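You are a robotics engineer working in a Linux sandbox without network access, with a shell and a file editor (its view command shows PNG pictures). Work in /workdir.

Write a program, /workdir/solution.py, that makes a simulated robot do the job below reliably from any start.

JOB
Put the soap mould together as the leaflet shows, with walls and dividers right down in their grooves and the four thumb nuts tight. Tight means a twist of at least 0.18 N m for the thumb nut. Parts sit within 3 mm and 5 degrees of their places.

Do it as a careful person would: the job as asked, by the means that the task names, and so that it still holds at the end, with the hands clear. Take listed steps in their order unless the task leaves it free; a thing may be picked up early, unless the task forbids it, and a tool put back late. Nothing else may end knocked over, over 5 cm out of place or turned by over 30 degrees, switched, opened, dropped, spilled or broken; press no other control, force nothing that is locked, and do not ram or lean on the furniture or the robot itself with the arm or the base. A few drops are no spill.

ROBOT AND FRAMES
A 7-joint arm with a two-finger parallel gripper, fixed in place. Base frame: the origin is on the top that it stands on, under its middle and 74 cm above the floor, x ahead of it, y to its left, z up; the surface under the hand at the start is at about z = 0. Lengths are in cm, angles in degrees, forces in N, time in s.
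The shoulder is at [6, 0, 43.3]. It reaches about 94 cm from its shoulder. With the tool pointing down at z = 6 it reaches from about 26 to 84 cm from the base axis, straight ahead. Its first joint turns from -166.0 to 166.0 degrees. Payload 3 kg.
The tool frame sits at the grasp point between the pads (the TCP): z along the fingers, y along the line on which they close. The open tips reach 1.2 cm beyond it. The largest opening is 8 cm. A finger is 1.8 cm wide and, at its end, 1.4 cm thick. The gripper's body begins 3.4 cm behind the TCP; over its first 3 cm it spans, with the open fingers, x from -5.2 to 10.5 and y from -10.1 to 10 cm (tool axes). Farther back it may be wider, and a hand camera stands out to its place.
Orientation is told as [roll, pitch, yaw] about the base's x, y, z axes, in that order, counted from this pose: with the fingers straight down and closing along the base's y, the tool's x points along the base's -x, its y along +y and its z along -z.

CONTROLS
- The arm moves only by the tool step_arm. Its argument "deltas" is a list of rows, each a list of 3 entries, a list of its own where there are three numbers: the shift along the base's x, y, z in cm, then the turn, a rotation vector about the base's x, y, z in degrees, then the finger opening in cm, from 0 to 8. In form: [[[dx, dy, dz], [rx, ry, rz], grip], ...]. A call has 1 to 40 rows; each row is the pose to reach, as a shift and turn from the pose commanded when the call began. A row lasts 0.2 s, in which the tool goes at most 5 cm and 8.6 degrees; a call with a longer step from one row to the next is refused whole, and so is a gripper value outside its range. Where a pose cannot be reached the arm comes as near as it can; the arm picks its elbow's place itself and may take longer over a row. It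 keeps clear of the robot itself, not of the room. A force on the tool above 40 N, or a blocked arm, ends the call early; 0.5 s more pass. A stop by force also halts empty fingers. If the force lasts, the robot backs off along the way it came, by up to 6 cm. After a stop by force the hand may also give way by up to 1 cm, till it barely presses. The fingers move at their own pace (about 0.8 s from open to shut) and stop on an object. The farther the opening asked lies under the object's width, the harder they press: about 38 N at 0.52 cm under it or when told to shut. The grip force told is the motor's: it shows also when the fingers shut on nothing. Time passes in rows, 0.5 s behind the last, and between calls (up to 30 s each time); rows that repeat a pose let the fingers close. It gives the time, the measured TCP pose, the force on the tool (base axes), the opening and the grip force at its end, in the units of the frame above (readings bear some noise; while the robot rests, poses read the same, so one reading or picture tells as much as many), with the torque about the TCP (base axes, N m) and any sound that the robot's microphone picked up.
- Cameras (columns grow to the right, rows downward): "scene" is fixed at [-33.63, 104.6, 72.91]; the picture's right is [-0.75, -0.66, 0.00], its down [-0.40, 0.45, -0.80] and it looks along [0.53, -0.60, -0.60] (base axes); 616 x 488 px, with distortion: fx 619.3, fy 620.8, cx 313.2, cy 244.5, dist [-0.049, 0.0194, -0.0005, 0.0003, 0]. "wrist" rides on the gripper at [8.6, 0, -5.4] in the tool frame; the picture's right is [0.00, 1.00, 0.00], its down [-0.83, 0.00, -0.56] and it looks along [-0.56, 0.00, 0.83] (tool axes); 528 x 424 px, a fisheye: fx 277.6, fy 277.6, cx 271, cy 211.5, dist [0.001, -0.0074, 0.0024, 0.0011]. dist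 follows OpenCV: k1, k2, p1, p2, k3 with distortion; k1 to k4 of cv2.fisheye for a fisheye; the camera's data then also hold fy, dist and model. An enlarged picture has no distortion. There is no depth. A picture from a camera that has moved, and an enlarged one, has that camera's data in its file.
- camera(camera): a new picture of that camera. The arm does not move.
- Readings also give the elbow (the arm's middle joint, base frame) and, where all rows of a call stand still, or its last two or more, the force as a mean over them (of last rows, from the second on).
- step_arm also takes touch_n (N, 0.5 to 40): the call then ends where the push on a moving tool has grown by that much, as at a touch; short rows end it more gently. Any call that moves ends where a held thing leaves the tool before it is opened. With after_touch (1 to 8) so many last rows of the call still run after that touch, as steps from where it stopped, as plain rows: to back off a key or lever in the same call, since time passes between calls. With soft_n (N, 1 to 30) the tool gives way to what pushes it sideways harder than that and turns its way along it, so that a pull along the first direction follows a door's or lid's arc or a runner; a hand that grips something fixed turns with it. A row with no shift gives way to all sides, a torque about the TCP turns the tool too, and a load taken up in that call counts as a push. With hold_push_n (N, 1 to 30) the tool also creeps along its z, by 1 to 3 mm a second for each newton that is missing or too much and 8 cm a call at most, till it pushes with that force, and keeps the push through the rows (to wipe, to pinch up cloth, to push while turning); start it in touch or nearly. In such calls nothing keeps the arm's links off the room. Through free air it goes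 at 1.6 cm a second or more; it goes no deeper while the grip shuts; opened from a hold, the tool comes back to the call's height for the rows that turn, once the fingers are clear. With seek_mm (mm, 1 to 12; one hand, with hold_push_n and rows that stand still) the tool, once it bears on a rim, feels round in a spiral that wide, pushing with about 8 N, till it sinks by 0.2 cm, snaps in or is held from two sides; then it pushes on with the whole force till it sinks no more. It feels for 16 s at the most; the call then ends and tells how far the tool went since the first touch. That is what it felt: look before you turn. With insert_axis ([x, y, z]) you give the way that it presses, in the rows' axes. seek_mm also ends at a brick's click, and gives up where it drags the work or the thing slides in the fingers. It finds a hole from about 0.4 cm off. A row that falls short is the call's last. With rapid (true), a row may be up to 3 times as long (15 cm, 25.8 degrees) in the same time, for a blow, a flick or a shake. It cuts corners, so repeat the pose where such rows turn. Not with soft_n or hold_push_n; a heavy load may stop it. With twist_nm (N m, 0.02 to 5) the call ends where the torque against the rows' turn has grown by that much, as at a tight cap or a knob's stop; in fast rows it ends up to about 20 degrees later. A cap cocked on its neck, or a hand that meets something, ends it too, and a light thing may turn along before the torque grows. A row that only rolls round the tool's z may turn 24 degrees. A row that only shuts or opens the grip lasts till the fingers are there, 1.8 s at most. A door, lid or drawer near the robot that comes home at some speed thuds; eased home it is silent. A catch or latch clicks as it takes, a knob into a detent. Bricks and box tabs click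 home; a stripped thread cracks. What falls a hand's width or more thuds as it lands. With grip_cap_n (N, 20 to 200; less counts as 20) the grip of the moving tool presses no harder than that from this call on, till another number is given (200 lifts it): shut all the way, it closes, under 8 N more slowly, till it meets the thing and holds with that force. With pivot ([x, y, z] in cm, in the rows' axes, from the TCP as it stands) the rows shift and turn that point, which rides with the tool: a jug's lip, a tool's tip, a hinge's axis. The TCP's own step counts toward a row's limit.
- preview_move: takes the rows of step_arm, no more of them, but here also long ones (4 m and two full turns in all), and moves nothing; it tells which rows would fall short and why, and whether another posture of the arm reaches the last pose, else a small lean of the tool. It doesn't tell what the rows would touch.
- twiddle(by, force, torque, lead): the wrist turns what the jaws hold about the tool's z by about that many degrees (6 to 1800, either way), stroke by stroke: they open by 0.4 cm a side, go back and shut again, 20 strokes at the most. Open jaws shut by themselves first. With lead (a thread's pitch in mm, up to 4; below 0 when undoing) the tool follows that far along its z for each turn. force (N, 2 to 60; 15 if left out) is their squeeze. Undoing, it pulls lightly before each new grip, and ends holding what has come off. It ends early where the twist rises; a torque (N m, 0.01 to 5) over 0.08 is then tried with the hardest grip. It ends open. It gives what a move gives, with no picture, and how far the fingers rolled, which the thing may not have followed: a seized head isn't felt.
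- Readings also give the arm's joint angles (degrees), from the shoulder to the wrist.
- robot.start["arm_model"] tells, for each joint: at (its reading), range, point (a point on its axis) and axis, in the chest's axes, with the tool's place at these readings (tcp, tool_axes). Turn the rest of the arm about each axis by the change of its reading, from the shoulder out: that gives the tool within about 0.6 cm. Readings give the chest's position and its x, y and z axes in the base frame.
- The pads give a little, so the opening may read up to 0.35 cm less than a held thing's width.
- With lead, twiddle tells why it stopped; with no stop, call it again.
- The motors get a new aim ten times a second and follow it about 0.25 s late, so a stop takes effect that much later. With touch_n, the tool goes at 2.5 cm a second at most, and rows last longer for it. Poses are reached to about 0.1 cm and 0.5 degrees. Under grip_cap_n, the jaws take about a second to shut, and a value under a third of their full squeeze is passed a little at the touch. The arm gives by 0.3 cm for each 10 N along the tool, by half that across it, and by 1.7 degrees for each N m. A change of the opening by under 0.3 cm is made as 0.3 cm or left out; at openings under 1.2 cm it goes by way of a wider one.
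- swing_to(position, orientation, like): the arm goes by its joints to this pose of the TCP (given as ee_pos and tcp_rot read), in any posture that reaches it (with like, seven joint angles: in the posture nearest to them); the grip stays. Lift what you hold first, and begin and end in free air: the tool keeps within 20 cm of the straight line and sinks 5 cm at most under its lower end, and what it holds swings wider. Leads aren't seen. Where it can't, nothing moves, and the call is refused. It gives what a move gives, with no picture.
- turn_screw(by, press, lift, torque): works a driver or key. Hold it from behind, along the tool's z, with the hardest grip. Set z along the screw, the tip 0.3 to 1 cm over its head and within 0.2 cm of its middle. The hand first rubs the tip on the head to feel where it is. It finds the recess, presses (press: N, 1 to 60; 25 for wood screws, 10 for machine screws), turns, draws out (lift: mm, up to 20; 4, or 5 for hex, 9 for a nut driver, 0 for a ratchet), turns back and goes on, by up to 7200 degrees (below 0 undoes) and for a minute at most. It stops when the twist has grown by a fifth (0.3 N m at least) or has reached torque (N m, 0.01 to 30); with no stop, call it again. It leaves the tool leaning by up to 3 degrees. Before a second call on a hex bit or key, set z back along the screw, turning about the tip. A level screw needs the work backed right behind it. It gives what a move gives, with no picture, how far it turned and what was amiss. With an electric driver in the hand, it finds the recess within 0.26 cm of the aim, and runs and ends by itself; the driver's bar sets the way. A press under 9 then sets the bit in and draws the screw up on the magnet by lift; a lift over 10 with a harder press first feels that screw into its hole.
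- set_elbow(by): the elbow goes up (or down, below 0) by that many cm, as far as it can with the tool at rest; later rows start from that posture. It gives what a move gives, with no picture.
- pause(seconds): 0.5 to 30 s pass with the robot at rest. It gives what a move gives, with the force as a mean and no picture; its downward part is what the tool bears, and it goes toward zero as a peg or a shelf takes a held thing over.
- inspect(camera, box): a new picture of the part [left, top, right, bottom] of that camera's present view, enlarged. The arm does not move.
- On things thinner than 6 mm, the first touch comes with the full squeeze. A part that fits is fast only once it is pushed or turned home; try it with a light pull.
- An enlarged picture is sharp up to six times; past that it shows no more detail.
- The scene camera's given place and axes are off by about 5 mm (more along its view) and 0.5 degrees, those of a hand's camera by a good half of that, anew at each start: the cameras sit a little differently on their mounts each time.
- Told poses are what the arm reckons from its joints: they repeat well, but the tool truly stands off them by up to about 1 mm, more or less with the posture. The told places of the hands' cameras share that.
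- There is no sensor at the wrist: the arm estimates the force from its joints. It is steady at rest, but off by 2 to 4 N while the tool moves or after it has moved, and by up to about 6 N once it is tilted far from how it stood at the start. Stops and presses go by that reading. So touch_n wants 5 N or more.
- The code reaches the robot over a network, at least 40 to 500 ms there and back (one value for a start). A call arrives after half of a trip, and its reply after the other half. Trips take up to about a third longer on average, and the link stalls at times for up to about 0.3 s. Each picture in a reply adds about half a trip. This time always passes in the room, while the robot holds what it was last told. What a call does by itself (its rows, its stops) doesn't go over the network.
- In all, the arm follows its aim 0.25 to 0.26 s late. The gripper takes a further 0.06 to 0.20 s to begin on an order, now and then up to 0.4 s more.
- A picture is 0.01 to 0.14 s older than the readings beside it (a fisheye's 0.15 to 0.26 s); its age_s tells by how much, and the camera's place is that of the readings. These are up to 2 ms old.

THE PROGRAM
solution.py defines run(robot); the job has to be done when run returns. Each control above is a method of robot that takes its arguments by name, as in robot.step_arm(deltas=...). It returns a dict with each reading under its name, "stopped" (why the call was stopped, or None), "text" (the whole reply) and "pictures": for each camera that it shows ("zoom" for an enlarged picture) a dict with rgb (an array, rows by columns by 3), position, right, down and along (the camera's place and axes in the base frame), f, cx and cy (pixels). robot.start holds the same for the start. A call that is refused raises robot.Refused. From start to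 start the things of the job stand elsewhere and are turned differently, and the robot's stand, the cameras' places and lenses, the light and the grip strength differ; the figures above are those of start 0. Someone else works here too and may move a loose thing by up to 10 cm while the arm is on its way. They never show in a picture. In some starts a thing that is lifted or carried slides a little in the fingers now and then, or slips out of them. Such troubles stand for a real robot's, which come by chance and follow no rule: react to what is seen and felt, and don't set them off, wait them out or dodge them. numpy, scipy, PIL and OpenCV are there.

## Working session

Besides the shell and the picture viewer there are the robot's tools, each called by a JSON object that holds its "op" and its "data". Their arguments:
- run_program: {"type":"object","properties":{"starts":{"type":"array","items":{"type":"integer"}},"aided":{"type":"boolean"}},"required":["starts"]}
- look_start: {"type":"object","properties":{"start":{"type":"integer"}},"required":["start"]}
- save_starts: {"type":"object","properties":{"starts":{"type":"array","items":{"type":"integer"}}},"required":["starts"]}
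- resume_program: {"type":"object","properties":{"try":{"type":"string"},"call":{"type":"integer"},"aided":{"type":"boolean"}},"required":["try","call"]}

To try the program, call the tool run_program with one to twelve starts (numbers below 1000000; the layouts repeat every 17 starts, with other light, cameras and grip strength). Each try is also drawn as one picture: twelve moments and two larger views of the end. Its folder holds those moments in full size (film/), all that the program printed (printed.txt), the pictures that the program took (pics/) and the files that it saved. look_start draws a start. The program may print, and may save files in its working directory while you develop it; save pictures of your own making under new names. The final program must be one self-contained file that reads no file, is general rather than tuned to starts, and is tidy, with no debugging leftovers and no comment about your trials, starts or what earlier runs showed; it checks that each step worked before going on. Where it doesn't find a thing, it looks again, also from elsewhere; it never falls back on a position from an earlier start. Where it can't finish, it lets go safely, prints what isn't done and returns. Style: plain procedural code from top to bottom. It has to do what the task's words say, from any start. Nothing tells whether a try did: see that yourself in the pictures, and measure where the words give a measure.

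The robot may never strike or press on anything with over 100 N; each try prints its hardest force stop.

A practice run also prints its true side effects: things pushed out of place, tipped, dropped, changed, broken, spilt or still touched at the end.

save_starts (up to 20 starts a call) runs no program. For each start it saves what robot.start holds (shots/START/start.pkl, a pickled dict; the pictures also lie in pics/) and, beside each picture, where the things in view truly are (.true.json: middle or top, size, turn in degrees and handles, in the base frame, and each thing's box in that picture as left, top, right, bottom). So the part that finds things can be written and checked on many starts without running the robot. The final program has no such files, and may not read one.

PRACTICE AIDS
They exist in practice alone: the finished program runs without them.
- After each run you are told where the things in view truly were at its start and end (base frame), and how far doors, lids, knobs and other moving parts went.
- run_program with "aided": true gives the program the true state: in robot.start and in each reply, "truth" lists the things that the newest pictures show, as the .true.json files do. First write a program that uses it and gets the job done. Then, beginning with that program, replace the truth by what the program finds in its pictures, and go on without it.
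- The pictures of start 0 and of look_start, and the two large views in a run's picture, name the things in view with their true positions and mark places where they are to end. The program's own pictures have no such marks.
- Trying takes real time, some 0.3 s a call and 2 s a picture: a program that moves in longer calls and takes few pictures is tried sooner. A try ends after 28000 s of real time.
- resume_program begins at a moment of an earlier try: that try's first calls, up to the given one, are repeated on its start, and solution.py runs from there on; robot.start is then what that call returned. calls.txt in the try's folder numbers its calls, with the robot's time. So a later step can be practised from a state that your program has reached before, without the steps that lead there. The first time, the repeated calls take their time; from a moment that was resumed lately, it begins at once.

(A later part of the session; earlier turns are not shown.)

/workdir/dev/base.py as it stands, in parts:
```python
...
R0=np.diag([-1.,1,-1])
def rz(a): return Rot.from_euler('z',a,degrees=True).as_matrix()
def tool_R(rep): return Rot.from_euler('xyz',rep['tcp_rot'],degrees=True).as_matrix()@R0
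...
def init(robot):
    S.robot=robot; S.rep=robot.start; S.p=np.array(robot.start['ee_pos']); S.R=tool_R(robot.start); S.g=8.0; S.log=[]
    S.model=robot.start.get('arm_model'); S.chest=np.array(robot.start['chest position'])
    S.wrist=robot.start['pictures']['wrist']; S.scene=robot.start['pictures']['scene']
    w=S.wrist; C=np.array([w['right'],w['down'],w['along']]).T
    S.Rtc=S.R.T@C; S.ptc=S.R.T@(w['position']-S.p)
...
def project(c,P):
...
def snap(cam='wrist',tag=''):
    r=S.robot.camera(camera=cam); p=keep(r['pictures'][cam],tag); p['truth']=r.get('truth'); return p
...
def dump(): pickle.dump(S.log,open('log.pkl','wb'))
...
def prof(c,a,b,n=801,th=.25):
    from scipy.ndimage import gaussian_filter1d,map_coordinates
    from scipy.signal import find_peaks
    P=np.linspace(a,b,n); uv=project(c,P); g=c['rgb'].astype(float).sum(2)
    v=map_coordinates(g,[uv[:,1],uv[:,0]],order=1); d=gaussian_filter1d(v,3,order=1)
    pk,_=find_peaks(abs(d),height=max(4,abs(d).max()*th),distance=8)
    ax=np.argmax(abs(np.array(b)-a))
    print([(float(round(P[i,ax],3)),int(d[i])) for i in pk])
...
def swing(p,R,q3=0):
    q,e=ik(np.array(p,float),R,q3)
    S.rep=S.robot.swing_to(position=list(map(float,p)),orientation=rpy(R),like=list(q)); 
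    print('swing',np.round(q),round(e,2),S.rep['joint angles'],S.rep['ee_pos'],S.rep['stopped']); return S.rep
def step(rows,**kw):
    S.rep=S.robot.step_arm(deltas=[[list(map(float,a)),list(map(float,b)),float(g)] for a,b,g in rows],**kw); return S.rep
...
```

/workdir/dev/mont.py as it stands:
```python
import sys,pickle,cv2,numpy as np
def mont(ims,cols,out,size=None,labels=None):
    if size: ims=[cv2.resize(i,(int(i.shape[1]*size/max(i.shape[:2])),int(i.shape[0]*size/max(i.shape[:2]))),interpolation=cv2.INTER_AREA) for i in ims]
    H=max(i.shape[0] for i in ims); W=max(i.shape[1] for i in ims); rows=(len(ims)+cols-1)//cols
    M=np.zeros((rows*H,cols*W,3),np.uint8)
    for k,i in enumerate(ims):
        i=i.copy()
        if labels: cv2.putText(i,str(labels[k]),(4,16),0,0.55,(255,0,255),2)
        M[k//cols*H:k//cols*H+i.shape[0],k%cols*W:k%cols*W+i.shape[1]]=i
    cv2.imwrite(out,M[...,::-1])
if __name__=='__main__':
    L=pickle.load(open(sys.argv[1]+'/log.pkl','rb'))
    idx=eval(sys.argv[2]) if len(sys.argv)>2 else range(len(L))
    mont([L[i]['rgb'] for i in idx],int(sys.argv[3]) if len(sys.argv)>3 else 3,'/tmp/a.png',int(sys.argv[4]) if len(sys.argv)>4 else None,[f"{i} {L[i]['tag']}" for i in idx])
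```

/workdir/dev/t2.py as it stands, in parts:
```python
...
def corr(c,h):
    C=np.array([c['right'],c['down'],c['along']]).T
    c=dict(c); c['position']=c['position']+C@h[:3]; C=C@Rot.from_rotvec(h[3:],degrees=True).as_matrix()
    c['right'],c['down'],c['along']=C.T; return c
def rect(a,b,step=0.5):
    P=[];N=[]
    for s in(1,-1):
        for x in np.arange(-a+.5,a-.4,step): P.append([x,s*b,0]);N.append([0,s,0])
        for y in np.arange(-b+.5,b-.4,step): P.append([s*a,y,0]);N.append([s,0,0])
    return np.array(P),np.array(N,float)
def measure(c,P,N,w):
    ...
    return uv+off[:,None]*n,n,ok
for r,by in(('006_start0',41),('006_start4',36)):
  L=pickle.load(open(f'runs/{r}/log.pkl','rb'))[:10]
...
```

View /tmp/a.png

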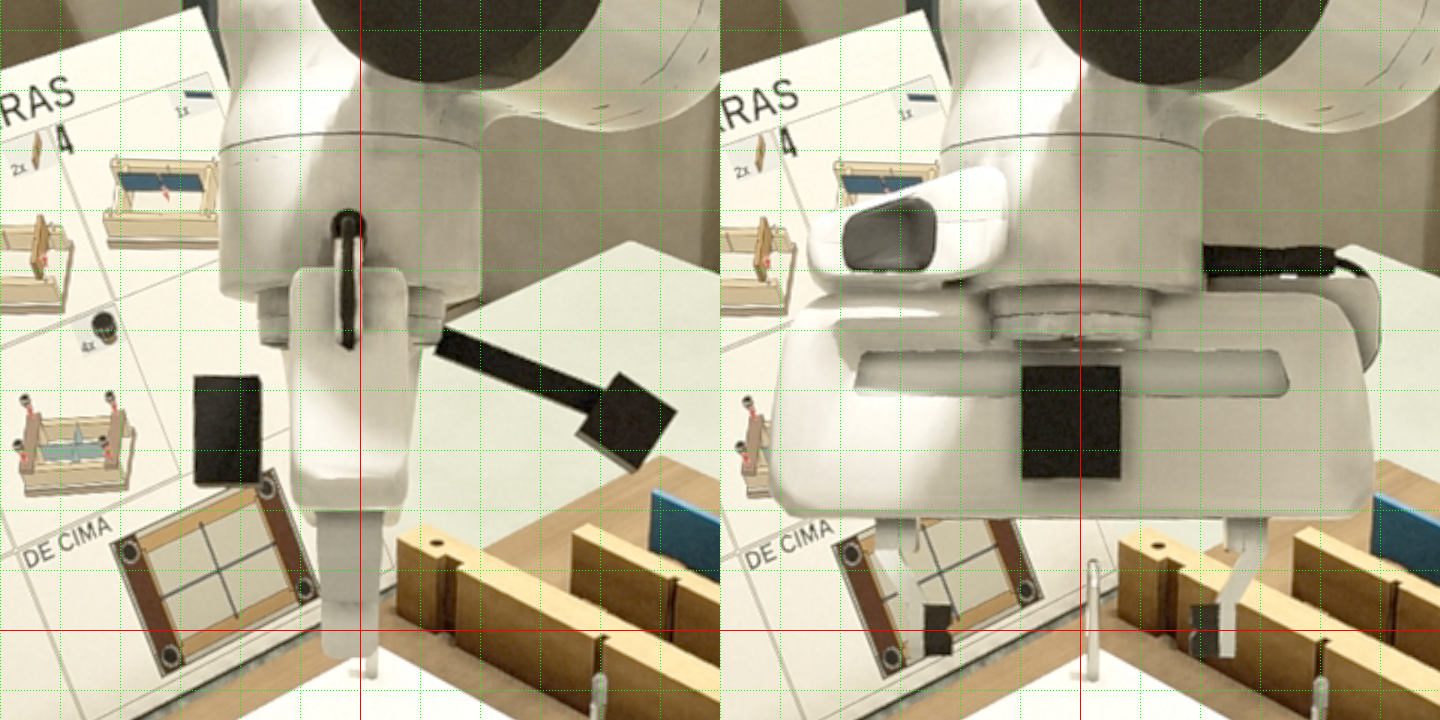

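```bash
cd /workdir; cat > dev/t3.py <<'EOF'
import sys; sys.path.insert(0,'dev')
from base import *
np.set_printoptions(precision=3,suppress=True,linewidth=150)
L=pickle.load(open('runs/006_start0/log.pkl','rb'))[:11]
for c in L:
    R=tool_R(c['rep']); p=np.array(c['rep']['ee_pos']); C=np.array([c['right'],c['down'],c['along']]).T
    print(c['rep']['tcp_rot'],p,R.T@(c['position']-p),R.T@C[:,2],R.T@C[:,0])
EOF
python3 dev/t3.py
```

```text
[0.2, 0.0, -30.0] [34.47 41.01 24.93] [ 8.623 -0.006 -5.45 ] [-0.562 -0.001  0.827] [0.    1.    0.001]
[-0.2, 0.1, 30.0] [34.6  40.95 25.05] [ 8.663  0.093 -5.415] [-0.561 -0.001  0.828] [-0.     1.     0.001]
[0.2, -0.1, 90.1] [34.44 40.96 24.98] [ 8.561  0.024 -5.445] [-0.561  0.001  0.828] [ 0.001  1.    -0.001]
[-0.2, -0.2, 149.7] [34.47 41.03 25.01] [ 8.515 -0.002 -5.43 ] [-0.562  0.001  0.827] [ 0.     1.    -0.001]
[-0.1, 0.0, -149.7] [34.52 40.99 24.99] [ 8.599 -0.058 -5.45 ] [-0.563  0.001  0.827] [ 0.001  1.    -0.   ]
[0.4, 0.3, -180.0] [34.46 41.02 15.98] [ 8.578 -0.002 -5.415] [-0.562  0.001  0.827] [ 0.002  1.    -0.   ]
[-0.2, 0.0, 89.9] [34.51 41.   16.  ] [ 8.57   0.026 -5.44 ] [-0.561  0.001  0.828] [0.002 1.    0.   ]
[0.2, -0.2, 0.1] [34.52 41.02 16.04] [ 8.661  0.054 -5.44 ] [-0.562 -0.001  0.827] [0.    1.    0.001]
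[-0.2, 0.1, -0.1] [26.55 48.97 22.02] [ 8.69   0.016 -5.435] [-0.562 -0.     0.827] [0.001 1.    0.001]
[-0.2, 0.1, -0.1] [26.42 33.05 21.94] [ 8.62   0.016 -5.425] [-0.562 -0.     0.827] [0.001 1.    0.001]
[0.0, 0.2, 155.7] [23.26 20.81 26.8 ] [ 8.523  0.001 -5.42 ] [-0.562  0.001  0.827] [-0.002  1.    -0.002]
```

```bash
cd /workdir; cat > dev/e5.py <<'EOF'
def run(robot):
    init(robot); Z=[0,0,0]
    P=np.array([34.5,41,13.]); swing(P,rz(90)@R0); C=P.copy(); A=np.zeros(3)
    def mv(d,r=Z):
        d=np.array(d,float); C[:]+=d; A[:]+=r; step([(d,r,8)]*2); p=snap(tag='x'); p['cmd']=C.copy(); p['ang']=A.copy()
    mv(Z)
    for k in range(4): mv([0,0,1]); mv([0,0,-1])
    for k in range(6): mv([.03,0,0])
    for k in range(4): mv(Z,[0,0,.15])
    for k in range(3): mv(Z,[0,0,-5]); mv(Z,[0,0,5])
    for k in range(3): mv([0,0,.5],[0,0,-.1]); mv([0,0,-.5],[0,0,-.1])
    dump()
EOF
cat dev/base.py dev/e5.py > solution.py
```

```text
(no output)
```

{"op": "run_program", "data": {"starts": [0]}}

```text
start 0: the program ran to its end; ended at 50 s after 63 calls; force stops 0; side effects: none; picture: runs/009_start0/film.png
truly, at the start (base frame, cm): side wall middle [33.5, 60.0, 3.5], turned -180.0 degrees; end wall middle [34.5, 66.0, 3.5], turned -180.0 degrees; clamp bar middle [29.3, 78.0, 1.8], turned -69.0 degrees; side wall middle [33.5, 22.0, 3.5], turned 0.0 degrees; end wall middle [34.5, 16.0, 3.5], turned 0.0 degrees; clamp bar middle [39.0, -2.8, 1.4], turned 19.0 degrees; long divider middle [34.5, 71.5, 3.4], turned 0.0 degrees; short divider middle [34.5, 10.5, 3.4], turned 0.0 degrees; thumb nut middle [12.9, 56.8, 1.2], turned -50.0 degrees; thumb nut middle [9.7, 42.3, 1.2], turned -34.0 degrees; thumb nut middle [10.3, 35.1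, 1.2], turned -129.0 degrees; thumb nut middle [9.7, 30.0, 1.2], turned -67.0 degrees; soap mould leaflet middle [59.2, 39.8, 13.3], turned -90.0 degrees; mould base middle [34.5, 41.0, 5.4], turned -90.0 degrees; mould work board middle [31.5, 41.0, 1.2], turned -90.0 degrees
truly, at the end (base frame, cm): side wall middle [33.5, 60.0, 3.5], turned -180.0 degrees; end wall middle [34.5, 66.0, 3.5], turned -180.0 degrees; clamp bar middle [29.3, 78.0, 1.8], turned -69.0 degrees; side wall middle [33.5, 22.0, 3.5], turned 0.0 degrees; end wall middle [34.5, 16.0, 3.5], turned 0.0 degrees; clamp bar middle [39.0, -2.8, 1.4], turned 19.0 degrees; long divider middle [34.5, 71.5, 3.4], turned 0.0 degrees; short divider middle [34.5, 10.5, 3.4], turned 0.0 degrees; thumb nut middle [12.9, 56.8, 1.2], turned -50.0 degrees; thumb nut middle [9.7, 42.3, 1.2], turned -34.0 degrees; thumb nut middle [10.3, 35.1, 1.2], turned -129.0 degrees; thumb nut middle [9.7, 30.0, 1.2], turned -67.0 degrees; mould base middle [34.5, 41.0, 5.4], turned -90.0 degrees; mould work board middle [31.5, 41.0, 1.2], turned -90.0 degrees; soap mould leaflet middle [59.2, 39.8, 13.3], turned -90.0 degrees
swing [ 55.  27.  -0. 136.  -0.  18. -35.] 0.0 [55.4, 26.8, -0.2, 135.5, -0.7, 17.7, -34.2] [34.51, 41.07, 13.02] None
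```

```bash
cd /workdir; python3 - <<'EOF'
s=open('dev/t2.py').read()
s=s[:s.index("for r,by in")]
s+='''
L=pickle.load(open('runs/009_start0/log.pkl','rb'))
P,N=rect(8.6,13.3,.25); W=P+[34.43,40.97,3.2]
h=np.array([-0.01,-0.286+.4*.56,-0.537-.4*.83,0.116,0.16,0.032]); out=[]
for c in L:
    x=h.copy()
    for w in(12,6,2,2):
        m=measure(corr(c,x),W,N,w)
        s=least_squares(lambda x:(((project(corr(c,x),W)-m[0])*m[1]).sum(1))[m[2]],x,loss='cauchy',f_scale=max(.3,w/5)); x=s.x
    cc=corr(c,x); Cm=lambda c:np.array([c['right'],c['down'],c['along']]).T
    Rc=Rot.from_rotvec(c['ang'],degrees=True).as_matrix(); cmd=c['cmd']+Rc@rz(90)@R0@[8.6,0,-5.4]
    if not out: ref=Cm(cc); ref2=Cm(c)
    out.append(np.r_[c['rep']['ee_pos']-c['cmd'],c['position']-cmd,cc['position']-cmd,Rot.from_matrix(Cm(c)@(Rc@ref2).T).as_rotvec(degrees=True),Rot.from_matrix(Cm(cc)@(Rc@ref).T).as_rotvec(degrees=True)])
o=np.array(out); o[:,:9]-=o[:9,:9].mean(0)
print('ee | toldcam | seen cam | told rot | seen rot  (all minus commanded, x100)')
for c,r in zip(L,o): print(c['cmd'],c['ang'][2].round(2),*[' '.join('%3d'%round(v*100) for v in r[k:k+3])+' |' for k in range(0,15,3)])
'''
open('dev/t4.py','w').write(s)
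EOF
python3 dev/t4.py
```

```text
ee | toldcam | seen cam | told rot | seen rot  (all minus commanded, x100)
[34.5 41.  13. ] 0.0   3   4   2 |   3   4   4 |   3   6   3 |   0   0   0 |   0   0   0 |
[34.5 41.  14. ] 0.0  -3  -3  -3 |  -2  -4  -3 |   4  -6  -2 |   1   2  -1 |   2  18   2 |
[34.5 41.  13. ] 0.0   0   0   4 |  -1   1   2 |   0   3   2 |   0   1   0 |   0   0   0 |
[34.5 41.  14. ] 0.0  -1  -4  -3 |  -3  -2  -4 |   4  -4  -3 |  -2   1  -1 |   2  18   1 |
[34.5 41.  13. ] 0.0   0  -2  -1 |   0  -2   1 |  -6  -1   2 |   1   0   0 |  -1 -13   0 |
[34.5 41.  14. ] 0.0  -2  -1  -5 |   1   0  -6 |   5   0  -6 |   2   2  -1 |   1  16   1 |
[34.5 41.  13. ] 0.0   3   3   3 |   0   1   4 |   3   4   4 |   0   2  -3 |   1   7  -1 |
[34.5 41.  14. ] 0.0  -2   0   1 |  -1  -1   4 |  -8  -3   2 |   1   2  -1 |   2 -15   2 |
[34.5 41.  13. ] 0.0   2   1  -1 |   2  -1   1 |  -4   1  -1 |   3   2  -2 |  -1 -11   0 |
[34.53 41.   13.  ] 0.0  -2   1   0 |  -1  -1   1 |  -5  -1  -1 |   2   2  -2 |  -1  -5   0 |
[34.56 41.   13.  ] 0.0  -5   0   0 |  -4  -1   1 | -10   1  -1 |   2   2  -2 |  -1  -9   0 |
[34.59 41.   13.  ] 0.0  -1   6   0 |  -1   7  -2 |  -1   9  -2 |   2   3  -3 |   1   3   0 |
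[34.62 41.   13.  ] 0.0   4  -1  -1 |   2  -1  -1 |   2  -5  -2 |   3   1  -1 |   5  -2   2 |
[34.65 41.   13.  ] 0.0   1  -1  -1 |  -2  -1  -1 |  -1  -5  -2 |   2   1   0 |   4   1   2 |
[34.68 41.   13.  ] 0.0  -2  -1  -1 |  -5  -1  -1 |  -4  -5  -2 |   2   1   0 |   4  -1   2 |
[34.68 41.   13.  ] 0.15  -2  -1  -1 |  -7  -1  -1 |  -6  -5  -2 |   2   1 -16 |   4   0 -13 |
[34.68 41.   13.  ] 0.3  -2  -1  -1 |  -8  -1  -1 |  -8  -5  -2 |   2   1 -31 |   4   0 -28 |
[34.68 41.   13.  ] 0.45  -2  -1  -2 |  -4  -3  -3 |  -2   0  -2 |   0  -1   2 |  -1   3   5 |
[34.68 41.   13.  ] 0.6  -2  -1  -2 |  -6  -3  -3 |  -4   0  -2 |   0  -1 -13 |   0   2 -10 |
[34.68 41.   13.  ] -4.4  -2  -1  -2 |  -1  -1  -2 |  -6  -5  -3 |   2   0  -1 |   9   3   2 |
[34.68 41.   13.  ] 0.6  -1  -1  -3 |  -1  -1  -5 |   0   0  -3 |   0   3   7 |   1   6   7 |
[34.68 41.   13.  ] -4.4  -1  -1  -3 |   2  -2  -5 |  -3  -5  -4 |   4   3  15 |   9   3  18 |
[34.68 41.   13.  ] 0.6  -1  -1  -4 |  -2  -3  -5 |   0   1  -4 |   3   4   6 |   2   5   8 |
[34.68 41.   13.  ] -4.4   0  -1  -4 |   0  -1  -5 |  -5  -4  -6 |   8   6   8 |  13   5   8 |
[34.68 41.   13.  ] 0.6  -1  -1  -5 |  -2   0  -4 |   1   1  -5 |   8   5   0 |   5  11   4 |
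[34.68 41.   13.5 ] 0.5  -1   3   1 |   2   2   0 |   1   2   0 |   7   5   8 |   7   6  12 |
[34.68 41.   13.  ] 0.4  -2   3   1 |   0   0  -1 |   0   2  -1 |   7   4  16 |   6  -1  20 |
[34.68 41.   13.5 ] 0.3  -3   1   1 |   3  -1  -1 |   7  -1  -2 |   7   6  29 |   9  17  31 |
[34.68 41.   13.  ] 0.2  -2  -1   0 |  -5  -2  -3 |  -6   0  -2 |   5   5 -11 |   9  -2  -8 |
[34.68 41.   13.5 ] 0.1  -3   0   3 |  -4   0  -1 |  -1  -4   0 |   5   6   0 |   9  11   2 |
[34.68 41.   13.  ] -0.0  -1   3   1 |   0   2   1 |   0   2   0 |   6   6   9 |   8   7  11 |
```

```bash
cd /workdir; cat > dev/t1.py <<'EOF'
import sys; sys.path.insert(0,'dev')
from base import *
from mont import mont
h=[-0.01,-0.286-.4*.562,-0.537-.4*.827,0.116,0.16,0.032]
L=[corr(c,h) for c in pickle.load(open('runs/004_start0/log.pkl','rb'))]
print(L[3]['position'])
z=5.7
print('near'); c=L[3]
prof(c,[21,20,z],[21,24,z]); prof(c,[22.2,20,z],[22.2,24,z]);prof(c,[23.7,20,z],[23.7,24,z])
prof(c,[20,22,z],[25,22,z]); prof(c,[20,22.7,z],[25.5,22.7,z])
print('mid'); c=L[1]
prof(c,[32,20,z],[32,24,z]); prof(c,[33.4,20,z],[33.4,24,z]); prof(c,[32,22.7,z],[35,22.7,z])
print('far'); c=L[2]
prof(c,[41,20,z],[41,24,z]); prof(c,[43.2,20,z],[43.2,24,z]); prof(c,[41,22.7,z],[47,22.7,z]); prof(c,[41,22,z],[47,22,z],th=.1)
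print('end');c=L[4]
prof(c,[33.5,15,z],[33.5,17.5,z]);prof(c,[34.4,15,z],[34.4,17.5,z]); prof(c,[33.5,16.35,z],[35.5,16.35,z],th=.1)
print('long');c=L[5];z=5.6
prof(c,[33.5,70.5,z],[33.5,72.5,z]); prof(c,[33.5,71.5,z],[35.5,71.5,z])
c=L[8];z=3.2
prof(c,[24,51,z],[27,51,z]);prof(c,[27,53,z],[27,56,z]); prof(c,[27.7,51.5,z],[27.7,53,z],th=.1);prof(c,[27,52.2,z],[28,52.2,z],th=.1)
EOF
python3 dev/t1.py
```

```text
[20.09993782 21.91913658 22.43111636]
near
[(20.995, 31), (22.975, -36)]
[(21.0, 34), (21.84, -12), (22.11, 10), (22.195, 13), (22.975, -30)]
[(21.0, 36), (22.39, -42), (22.855, 19)]
[(20.075, 33), (21.488, -44), (22.231, 24)]
[(20.076, 24), (22.784, -34), (24.084, 34), (25.308, -81)]
mid
[(20.99, 33), (22.975, -27)]
[(20.995, 35), (22.975, -29)]
[(32.769, -29), (33.271, 16)]
far
[(21.015, 29), (23.0, -34)]
[(21.02, 20), (22.4, -6), (23.01, -12)]
[(41.878, -43), (43.16, 22)]
[(43.745, -43), (44.48, 24), (45.882, -9)]
end
[(15.397, 13), (16.575, -33)]
[(15.4, 10), (16.578, -30)]
[(33.705, -4), (33.725, -4), (33.76, -25), (34.262, 14), (34.335, 7)]
long
[(71.018, 10), (71.148, 5), (71.258, 4), (71.628, -4), (71.678, -13)]
[(33.798, -6), (33.832, -13), (34.048, 4), (34.358, 5)]
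[(25.29, 19), (25.388, 12)]
[(54.219, -31)]
[]
[]
```

```bash
cd /workdir; sed -i 's/-0.286-.4\*.562/-0.286+.4*.562/' dev/t1.py; python3 dev/t1.py
```

```text
[20.47193686 21.9201257  22.68365668]
near
[(20.98, 36), (22.985, -35)]
[(20.985, 37), (21.615, -26), (22.355, 32), (22.99, -33)]
[(20.99, 34), (22.395, -41), (22.765, 16)]
[(20.444, 33), (21.881, -44), (22.638, 24)]
[(20.447, 26), (20.509, 10), (23.197, -34), (24.517, 34)]
mid
[(20.98, 32), (22.985, -31)]
[(20.99, 32), (22.39, -33)]
[(33.192, -29), (33.699, 16)]
far
[(21.005, 30), (23.015, -32)]
[(21.01, 23), (22.42, -45), (22.94, 12)]
[(42.425, -43), (43.722, 22)]
[(44.315, -43), (45.058, 24), (46.482, -9)]
end
[(15.441, 9), (16.619, -31)]
[(15.428, 10), (16.222, -36)]
[(34.128, -5), (34.178, -25), (34.69, 14), (34.762, 7)]
long
[(71.038, 6), (71.65, -4), (71.705, -13)]
[(34.205, -6), (34.245, -8), (34.782, 5)]
[(25.781, 18), (25.875, 11)]
[(54.312, -33)]
[(52.542, 6)]
[]
```

```bash
cd /workdir; mkdir -p src; cat > src/10_head.py <<'EOF'
"""Puts the soap mould together: side walls, end walls, dividers, clamp bars, thumb nuts.

Lengths are in cm and angles in degrees. A pose is a 4 x 4 matrix. A part's own frame sits in the
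middle of its top face, with x along its length, y toward its grooves and z up.
"""
import itertools
from types import SimpleNamespace as Record

import cv2
import numpy as np
from scipy import ndimage
from scipy.optimize import least_squares
from scipy.spatial.transform import Rotation

# The kit. Notches are (place along the length, width, depth), holes (place, radius).
BASE = Record(name="base", size=(26.6, 17.2, 0.2), notches=[], holes=[], stuff="white")
SIDE = Record(name="side wall", size=(26.0, 2.0, 4.5), stuff="wood",
              notches=[(-9.6, 1.3, 0.6), (0.0, 0.5, 0.6), (9.6, 1.3, 0.6)],
              holes=[(-11.2, 0.375), (11.2, 0.375)])
END = Record(name="end wall", size=(12.7, 1.2, 4.5), stuff="wood", notches=[(0.0, 0.5, 0.4)], holes=[])
LONG = Record(name="long divider", size=(18.7, 0.4, 4.4), stuff="blue", notches=[(0.0, 0.5, 0.4)], holes=[])
SHORT = Record(name="short divider", size=(12.7, 0.4, 4.4), stuff="blue", notches=[], holes=[])
BAR = Record(name="clamp bar", size=(17.0, 3.4, 1.2), stuff="red", notches=[],
             holes=[(-6.8, 0.4), (6.8, 0.4)])
NUT = Record(name="thumb nut", size=(2.6, 2.6, 2.4), stuff="black", notches=[], holes=[])
STUD_U, STUD_V, STUD_HEIGHT = 11.2, 6.8, 6.4
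BOARD_TOP, BASE_TOP = 1.2, 3.2

# The robot: its hand as boxes in the tool frame, its camera's mount and the stand under it.
TIP = 1.2
HAND_BOXES = [((-2.1, -10.1, -10.0), (2.1, 10.1, -3.4)), ((-5.2, -1.7, -8.2), (-3.0, 1.7, -4.6)),
              ((-4.5, -4.5, -17.0), (4.5, 4.5, -10.0))]
CAMERA_OUTLINE = [(7.6, -6.3), (8.6, -5.6), (9.6, -5.0), (10.9, -7.0), (9.0, -8.3), (6.0, -7.4), (4.0, -8.4)]
LENS = np.array([8.6, 0.0, -5.43])
STAND = ((-20.5, -12.5, 6.8), (15.2, 21.3, 10.2))
SHOULDER = np.array([6.0, 0.0])
DOWN = np.diag([-1.0, 1.0, -1.0])
UP = np.array([0.0, 0.0, 1.0])
TRAVEL_Z = 15.5

S = Record()


class Trouble(Exception):
    """A step did not work out."""


# ---------------------------------------------------------------- poses

def turn(vector):
    return cv2.Rodrigues(np.radians(np.array(vector, float)))[0]


def turn_vector(matrix):
    return Rotation.from_matrix(matrix).as_rotvec(degrees=True)


def pose(place=(0, 0, 0), axes=np.eye(3)):
    result = np.eye(4)
    result[:3, :3], result[:3, 3] = axes, place
    return result


def level(place, yaw=0.0):
    return pose(place, turn([0, 0, yaw]))


def hand_down(place, yaw):
    """The tool pointing down, its camera looking toward the given yaw."""
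    return pose(place, turn([0, 0, yaw]) @ DOWN)


def shifted(frame, shift):
    return pose(frame[:3, 3] + shift, frame[:3, :3])


def apply(frame, points):
    return np.asarray(points, float) @ frame[:3, :3].T + frame[:3, 3]


def inv(frame):
    return np.linalg.inv(frame)


def unit(vector):
    return vector / (np.linalg.norm(vector, axis=-1, keepdims=True) + 1e-12)


def heading(vector):
    return np.degrees(np.arctan2(vector[1], vector[0]))


def wrap(angle, low=-180.0):
    return (angle - low) % 360 + low


def tilt(frame):
    return np.degrees(np.arccos(np.clip(frame[2, 2], -1, 1)))


def apart(a, b):
    """The level distance between two poses."""
    return np.linalg.norm(a[:2, 3] - b[:2, 3])


EOF
cat > src/20_arm.py <<'EOF'
# ---------------------------------------------------------------- reach and clearance

def forward(joints):
    """The tool's pose, the Jacobian and the joints' places for given joint angles."""
    model, frame, axes, places = S.model, pose(S.chest), [], []
    for axis, point, angle in zip(model["axis"], model["point"], np.asarray(joints) - model["at"]):
        axis = unit(np.array(axis))
        axes.append(frame[:3, :3] @ axis)
        places.append(apply(frame, point))
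        rotation = turn(axis * angle)
        frame = frame @ pose(point - rotation @ point, rotation)
    tool = frame @ pose(model["tcp"], np.array(model["tool_axes"]).T)
    axes, places = np.array(axes), np.array(places)
    return tool, np.vstack([np.cross(axes, tool[:3, 3] - places).T, 30 * axes.T]), places


def posture(tool):
    """Joint angles with the elbow up that reach a pose, or None."""
    low, high = np.array(S.model["range"]).T + np.array([[2, 2, 2, 24, 2, 2, 8], [-2, -2, -2, -1, -2, -2, -8]])
    bearing = heading(tool[:2, 3] - SHOULDER)
    joints = np.array([bearing, 25, 0, 115, 0, 40, wrap(bearing + 90 - heading(tool[:, 1]), -225)])
    for count in range(45):
        now, jacobian, _ = forward(joints)
        error = np.r_[tool[:3, 3] - now[:3, 3], 30 * np.radians(turn_vector(tool[:3, :3] @ now[:3, :3].T))]
        if count > 12 and np.linalg.norm(error) < 0.03:
            return joints
        pull = -np.radians(joints) * [0, 0, 0.3, 0, 0.15, 0, 0] * (count < 25)
        damping = np.eye(6) * (4 if count < 10 else 0.3)
        change = pull + jacobian.T @ np.linalg.solve(jacobian @ jacobian.T + damping, error - jacobian @ pull)
        joints = np.clip(joints + np.degrees(change) / max(1, abs(change).max() / 0.3), low, high)
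    return None


def box(frame, low, high):
    """A box as the way into its frame and its half sizes."""
    low, high = np.array(low, float), np.array(high, float)
    return inv(frame @ pose((low + high) / 2)), (high - low) / 2


def part_box(kind, frame):
    length, width, height = kind.size
    return box(frame, (-length / 2, -width / 2, -height), (length / 2, width / 2, 0))


def box_points(low, high, gap):
    sides = [np.linspace(a, b, int(np.ceil((b - a) / gap)) + 1) for a, b in zip(low, high)]
    points = np.stack(np.meshgrid(*sides), -1).reshape(-1, 3)
    return points[(np.isclose(points, low) | np.isclose(points, high)).any(1)]


def part_points(kind):
    length, width, height = kind.size
    return box_points((-length / 2, -width / 2, -height), (length / 2, width / 2, 0), 0.8)


def finger_boxes(opening):
    half = opening / 2
    one = [((-0.9, half, -1.0), (0.9, half + 1.4, TIP)), ((-1.05, half + 0.8, -3.4), (1.05, half + 2.5, -1.0))]
    return one + [((low[0], -high[1], low[2]), (high[0], -low[1], high[2])) for low, high in one]


def hand_points(opening):
    return np.vstack([S.body_points] + [box_points(low, high, 0.7) for low, high in finger_boxes(opening)])


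def gaps(points, boxes):
    """Each point's distance to the nearest box or the table; below zero inside."""
    result = points[:, 2].copy()
    for into, half in boxes:
        out = abs(apply(into, points)) - half
        result = np.minimum(result, np.linalg.norm(np.maximum(out, 0), axis=1) + np.minimum(out.max(1), 0))
    return result


def obstacles(skip=None):
    """Boxes round everything known, except for one part."""
    return S.fixtures + [part_box(part.kind, part.pose) for part in S.loose + S.fitted if part is not skip]


def clearance(tool, opening, skip=None):
    return gaps(apply(tool, hand_points(opening)), obstacles(skip)).min()


def reachable(tool):
    """Whether the arm reaches a pose with its wrist clear of things."""
    joints = posture(tool)
    if joints is None:
        return False
    return gaps(forward(joints)[2][5:7], S.fixtures).min() > 6.5


# ---------------------------------------------------------------- moving

def measured():
    axes = Rotation.from_euler("xyz", S.reading["tcp_rot"], degrees=True).as_matrix() @ DOWN
    return pose(S.reading["ee_pos"], axes)


def run_rows(poses, opening=None, **options):
    """Sends the tool through the poses; tells whether it got to the last one unhindered."""
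    opening = S.opening if opening is None else opening
    start = S.aim
    rows = [[(row[:3, 3] - start[:3, 3]).tolist(), turn_vector(row[:3, :3] @ start[:3, :3].T).tolist(),
             float(opening)] for row in poses]
    S.reading = S.robot.step_arm(deltas=rows, **options)
    S.opening, now = opening, measured()
    off = np.linalg.norm(now[:3, 3] - poses[-1][:3, 3])
    twist = np.linalg.norm(turn_vector(now[:3, :3] @ poses[-1][:3, :3].T))
    if not S.reading["stopped"] and off < 0.7 and twist < 2.5 and "hold_push_n" not in options:
        S.aim = poses[-1]
        return True
    S.aim = now
    if apart(start, poses[-1]) < 0.01 and apart(start, now) < 0.25 and twist < 1.5:
        S.aim = pose([*start[:2, 3], now[2, 3]], poses[-1][:3, :3])
    return False


def line(start, end, stride=3.0, swing=7.0):
    shift, spin = end[:3, 3] - start[:3, 3], turn_vector(end[:3, :3] @ start[:3, :3].T)
    count = int(min(38, max(1, np.ceil(np.linalg.norm(shift) / stride), np.ceil(np.linalg.norm(spin) / swing))))
    return [pose(start[:3, 3] + shift * k / count, turn(spin * k / count) @ start[:3, :3])
            for k in range(1, count + 1)]


def move(goal, opening=None, stride=3.0, **options):
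    """A straight move; tells whether the tool arrived."""
    return run_rows(line(S.aim, goal, stride) + [goal], opening, **options)


def set_fingers(opening):
    run_rows([S.aim], opening)
    return S.reading["gripper_width"]


def overhead(tool):
    """The upright pose at travelling height from which a low pose is approached."""
    outward = tool[:2, 3] - SHOULDER
    place = SHOULDER + unit(outward) * np.clip(np.linalg.norm(outward), 30.0, 77.5)
    return hand_down([*place, max(tool[2, 3], TRAVEL_Z)], heading(tool[:, 1]) - 90)


def swing(goal, splits=2):
    """A move by the joints, cut into shorter ones where it would bulge out into something."""
    joints, now = posture(goal), np.array(S.reading["joint angles"])
    if joints is None:
        raise Trouble("a place is out of reach")
    points = hand_points(S.opening)
    if S.held is not None:
        points = np.vstack([points, apply(S.held.in_hand, part_points(S.held.kind))])
    boxes = obstacles(S.held)
    way = [forward(now + (joints - now) * share)[0] for share in np.linspace(0, 1, 13)]
    room = [gaps(apply(tool, points), boxes).min() for tool in way]
    if splits and min(room) < min(room[0], room[-1], 3.0) - 0.6:
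        middle = overhead(pose((S.aim[:3, 3] + goal[:3, 3]) / 2 + 2 * UP, way[6][:3, :3]))
        swing(middle, splits - 1)
        swing(goal, splits - 1)
        return
    angles = Rotation.from_matrix(goal[:3, :3] @ DOWN).as_euler("xyz", degrees=True)
    try:
        S.reading = S.robot.swing_to(position=goal[:3, 3].tolist(), orientation=angles.tolist(),
                                     like=joints.tolist())
    except S.robot.Refused as refusal:
        raise Trouble(f"the arm cannot swing there ({refusal})")
    S.aim = goal
    if S.reading["stopped"] or np.linalg.norm(measured()[:3, 3] - goal[:3, 3]) > 1.0:
        S.aim = measured()
        raise Trouble(f"a move was stopped ({S.reading['stopped']})")


def rise():
    """Takes the tool up to travelling height, straight up as far as the arm allows."""
    if S.aim[2, 3] < TRAVEL_Z - 0.1:
        top = overhead(S.aim)
        if apart(top, S.aim) > 0.1:
            move(shifted(S.aim, UP * np.clip(7.0 - S.aim[2, 3], 0.5, 4.0)))
        move(top)


def travel(goal):
    """Goes over everything to a pose in free air."""
    if apart(S.aim, goal) < 6 and abs(posture_change(goal)) < 20 and min(S.aim[2, 3], goal[2, 3]) > 12:
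        if move(goal):
            return
    rise()
    low = goal[2, 3] < TRAVEL_Z - 0.1
    swing(overhead(goal) if low else goal)
    if low and not move(goal):
        raise Trouble("the way down is blocked")


def posture_change(goal):
    """The largest change of a joint angle that a pose takes."""
    joints = posture(goal)
    return 999.0 if joints is None else abs(joints - S.reading["joint angles"]).max()


EOF
cat > src/30_cam.py <<'EOF'
# ---------------------------------------------------------------- cameras

def camera_view(picture):
    """A picture with its camera's pose as told."""
    axes = np.array([picture["right"], picture["down"], picture["along"]], float).T
    told = pose(picture["position"], Rotation.from_matrix(axes).as_matrix())
    return Record(rgb=np.asarray(picture["rgb"], np.float32), told=told, pose=told,
                  focal=np.array([picture["f"], picture.get("fy", picture["f"])]),
                  centre=np.array([picture["cx"], picture["cy"]]),
                  model=picture.get("model"), dist=picture.get("dist"), hand=[])


def wrist_view(picture):
    """A wrist picture with the calibrated camera pose, the tool's pose and the hand's boxes."""
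    view = camera_view(picture)
    view.pose, view.tool = view.told @ S.lens_error, view.told @ inv(S.mount)
    width = S.reading["gripper_width"]
    view.hand = [box(view.tool, np.array(low) - 0.15, np.array(high) + 0.15)
                 for low, high in finger_boxes(width) + HAND_BOXES[:1]]
    return view


def look():
    S.robot.pause(seconds=0.5)
    return wrist_view(S.robot.camera(camera="wrist")["pictures"]["wrist"])


def project(view, points):
    """Pixel places of points in the base frame."""
    local = (np.asarray(points, float) - view.pose[:3, 3]) @ view.pose[:3, :3]
    if view.model == "fisheye":
        radius = np.hypot(local[..., 0], local[..., 1]) + 1e-9
        angle = np.arctan2(radius, local[..., 2])
        bent = angle * np.polyval([*view.dist[::-1], 1.0], np.minimum(angle, 1.4) ** 2)
        flat = local[..., :2] * (bent / radius)[..., None]
    else:
        flat = local[..., :2] / np.maximum(local[..., 2:], 1e-3)
        if view.dist is not None:
            square = np.minimum((flat ** 2).sum(-1, keepdims=True), 3.0)
            flat = flat * np.polyval([view.dist[4], view.dist[1], view.dist[0], 1.0], square)
    return flat * view.focal + view.centre


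def in_picture(view, pixels, margin=3):
    rows, columns = view.rgb.shape[:2]
    inside = ((pixels > margin) & (pixels < np.array([columns, rows]) - 1 - margin)).all(-1)
    if view.model == "fisheye":
        inside &= np.linalg.norm(pixels - view.centre, axis=-1) < 1.08 * view.focal[0]
    return inside


def hidden(view, points, boxes):
    """Which points lie behind one of the boxes."""
    result = np.zeros(points.shape[:-1], bool)
    for into, half in boxes:
        start = apply(into, view.pose[:3, 3])
        way = apply(into, points) - start + 1e-9
        first, second = (-half - start) / way, (half - start) / way
        enter, leave = np.minimum(first, second).max(-1), np.maximum(first, second).min(-1)
        result |= (enter < leave) & (enter < 1) & (leave > 0)
    return result


def colours(view, pixels):
    pixels = pixels.astype(np.float32)
    return cv2.remap(view.rgb, pixels[..., 0], pixels[..., 1], cv2.INTER_LINEAR, borderMode=cv2.BORDER_REPLICATE)


EOF
cat > dev/e6.py <<'EOF'
import pickle
def setup(robot):
    st=robot.start
    S.robot,S.reading,S.model,S.chest=robot,st,st['arm_model'],np.array(st['chest position'])
    S.aim,S.opening,S.held=measured(),8.0,None
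    S.body_points=np.vstack([box_points(a,b,1.4) for a,b in HAND_BOXES]+[[(x,y,z) for x,z in CAMERA_OUTLINE for y in(-1.4,0,1.4)]])
    S.fixtures,S.loose,S.fitted=[box(pose(),*STAND)],[],[]
    S.lens_error=pose(); S.mount=pose(LENS,np.array([[0,1,0],[-.8273,0,-.5618],[-.5618,0,.8273]]).T); S.mount[:3,:3]=Rotation.from_matrix(S.mount[:3,:3]).as_matrix()
def run(robot):
    setup(robot); LOG=[]; T={}
    def shot(tag):
        r=robot.camera(camera='wrist'); p=dict(r['pictures']['wrist']); p['tag']=tag; p['rep']={k:v for k,v in S.reading.items() if k!='pictures'}; p['truth']=r['truth']; p['aim']=S.aim; LOG.append(p)
    th=robot.start['truth']
    sw=[t for t in th if t['name']=='side wall']
    c=(np.array(sw[0]['centre'])+sw[1]['centre'])/2; std=abs(sw[0]['yaw']%180-90)>45
    c[:2]+=[1,0] if std else [0,1]; c[2]=BASE_TOP
    M=level(c,-90 if std else 0); yv=0 if std else 90
    S.fixtures.append(box(M@pose([0,14.5,-3.2],turn([-27,0,0])),(-24,0,0),(24,3,30)))
    def go(p,yaw,tag):
        try: travel(hand_down(p,yaw)); run_rows([S.aim]); shot(tag)
        except Trouble as e: print(tag,e)
    move(shifted(S.aim,UP*(32-S.aim[2,3])))
    for y in (0,90,180): go(apply(M,[0,-1,21]),y,'cal')
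    go(apply(M,[0,-14,24]),yv,'wide')
    for u in (-28,28):
        go(apply(M,[u,-4,19 if np.linalg.norm(apply(M,[u,-4,0])[:2]-SHOULDER)<31 else 24])+[2,0,0],yv,'wing')
    for t in th:
        if t['name']=='clamp bar':
            g=overhead(hand_down(t['centre'],0)); a=heading(g[:2,3]-SHOULDER); far=np.linalg.norm(g[:2,3]-SHOULDER)>50
            go(g[:3,3]+UP*2,a if far else a+150,'bar')
        if t['name']=='thumb nut' and (t['tilt']>10 or len([l for l in LOG if l['tag']=='nut'])<2):
            g=overhead(hand_down(t['centre'],0)); a=heading(g[:2,3]-SHOULDER)
            go(g[:3,3],a+180,'nut')
    pickle.dump(LOG,open('log.pkl','wb')); print('x'*1)
EOF
cat src/10_head.py src/20_arm.py src/30_cam.py dev/e6.py > solution.py
```

```text
(no output)
```

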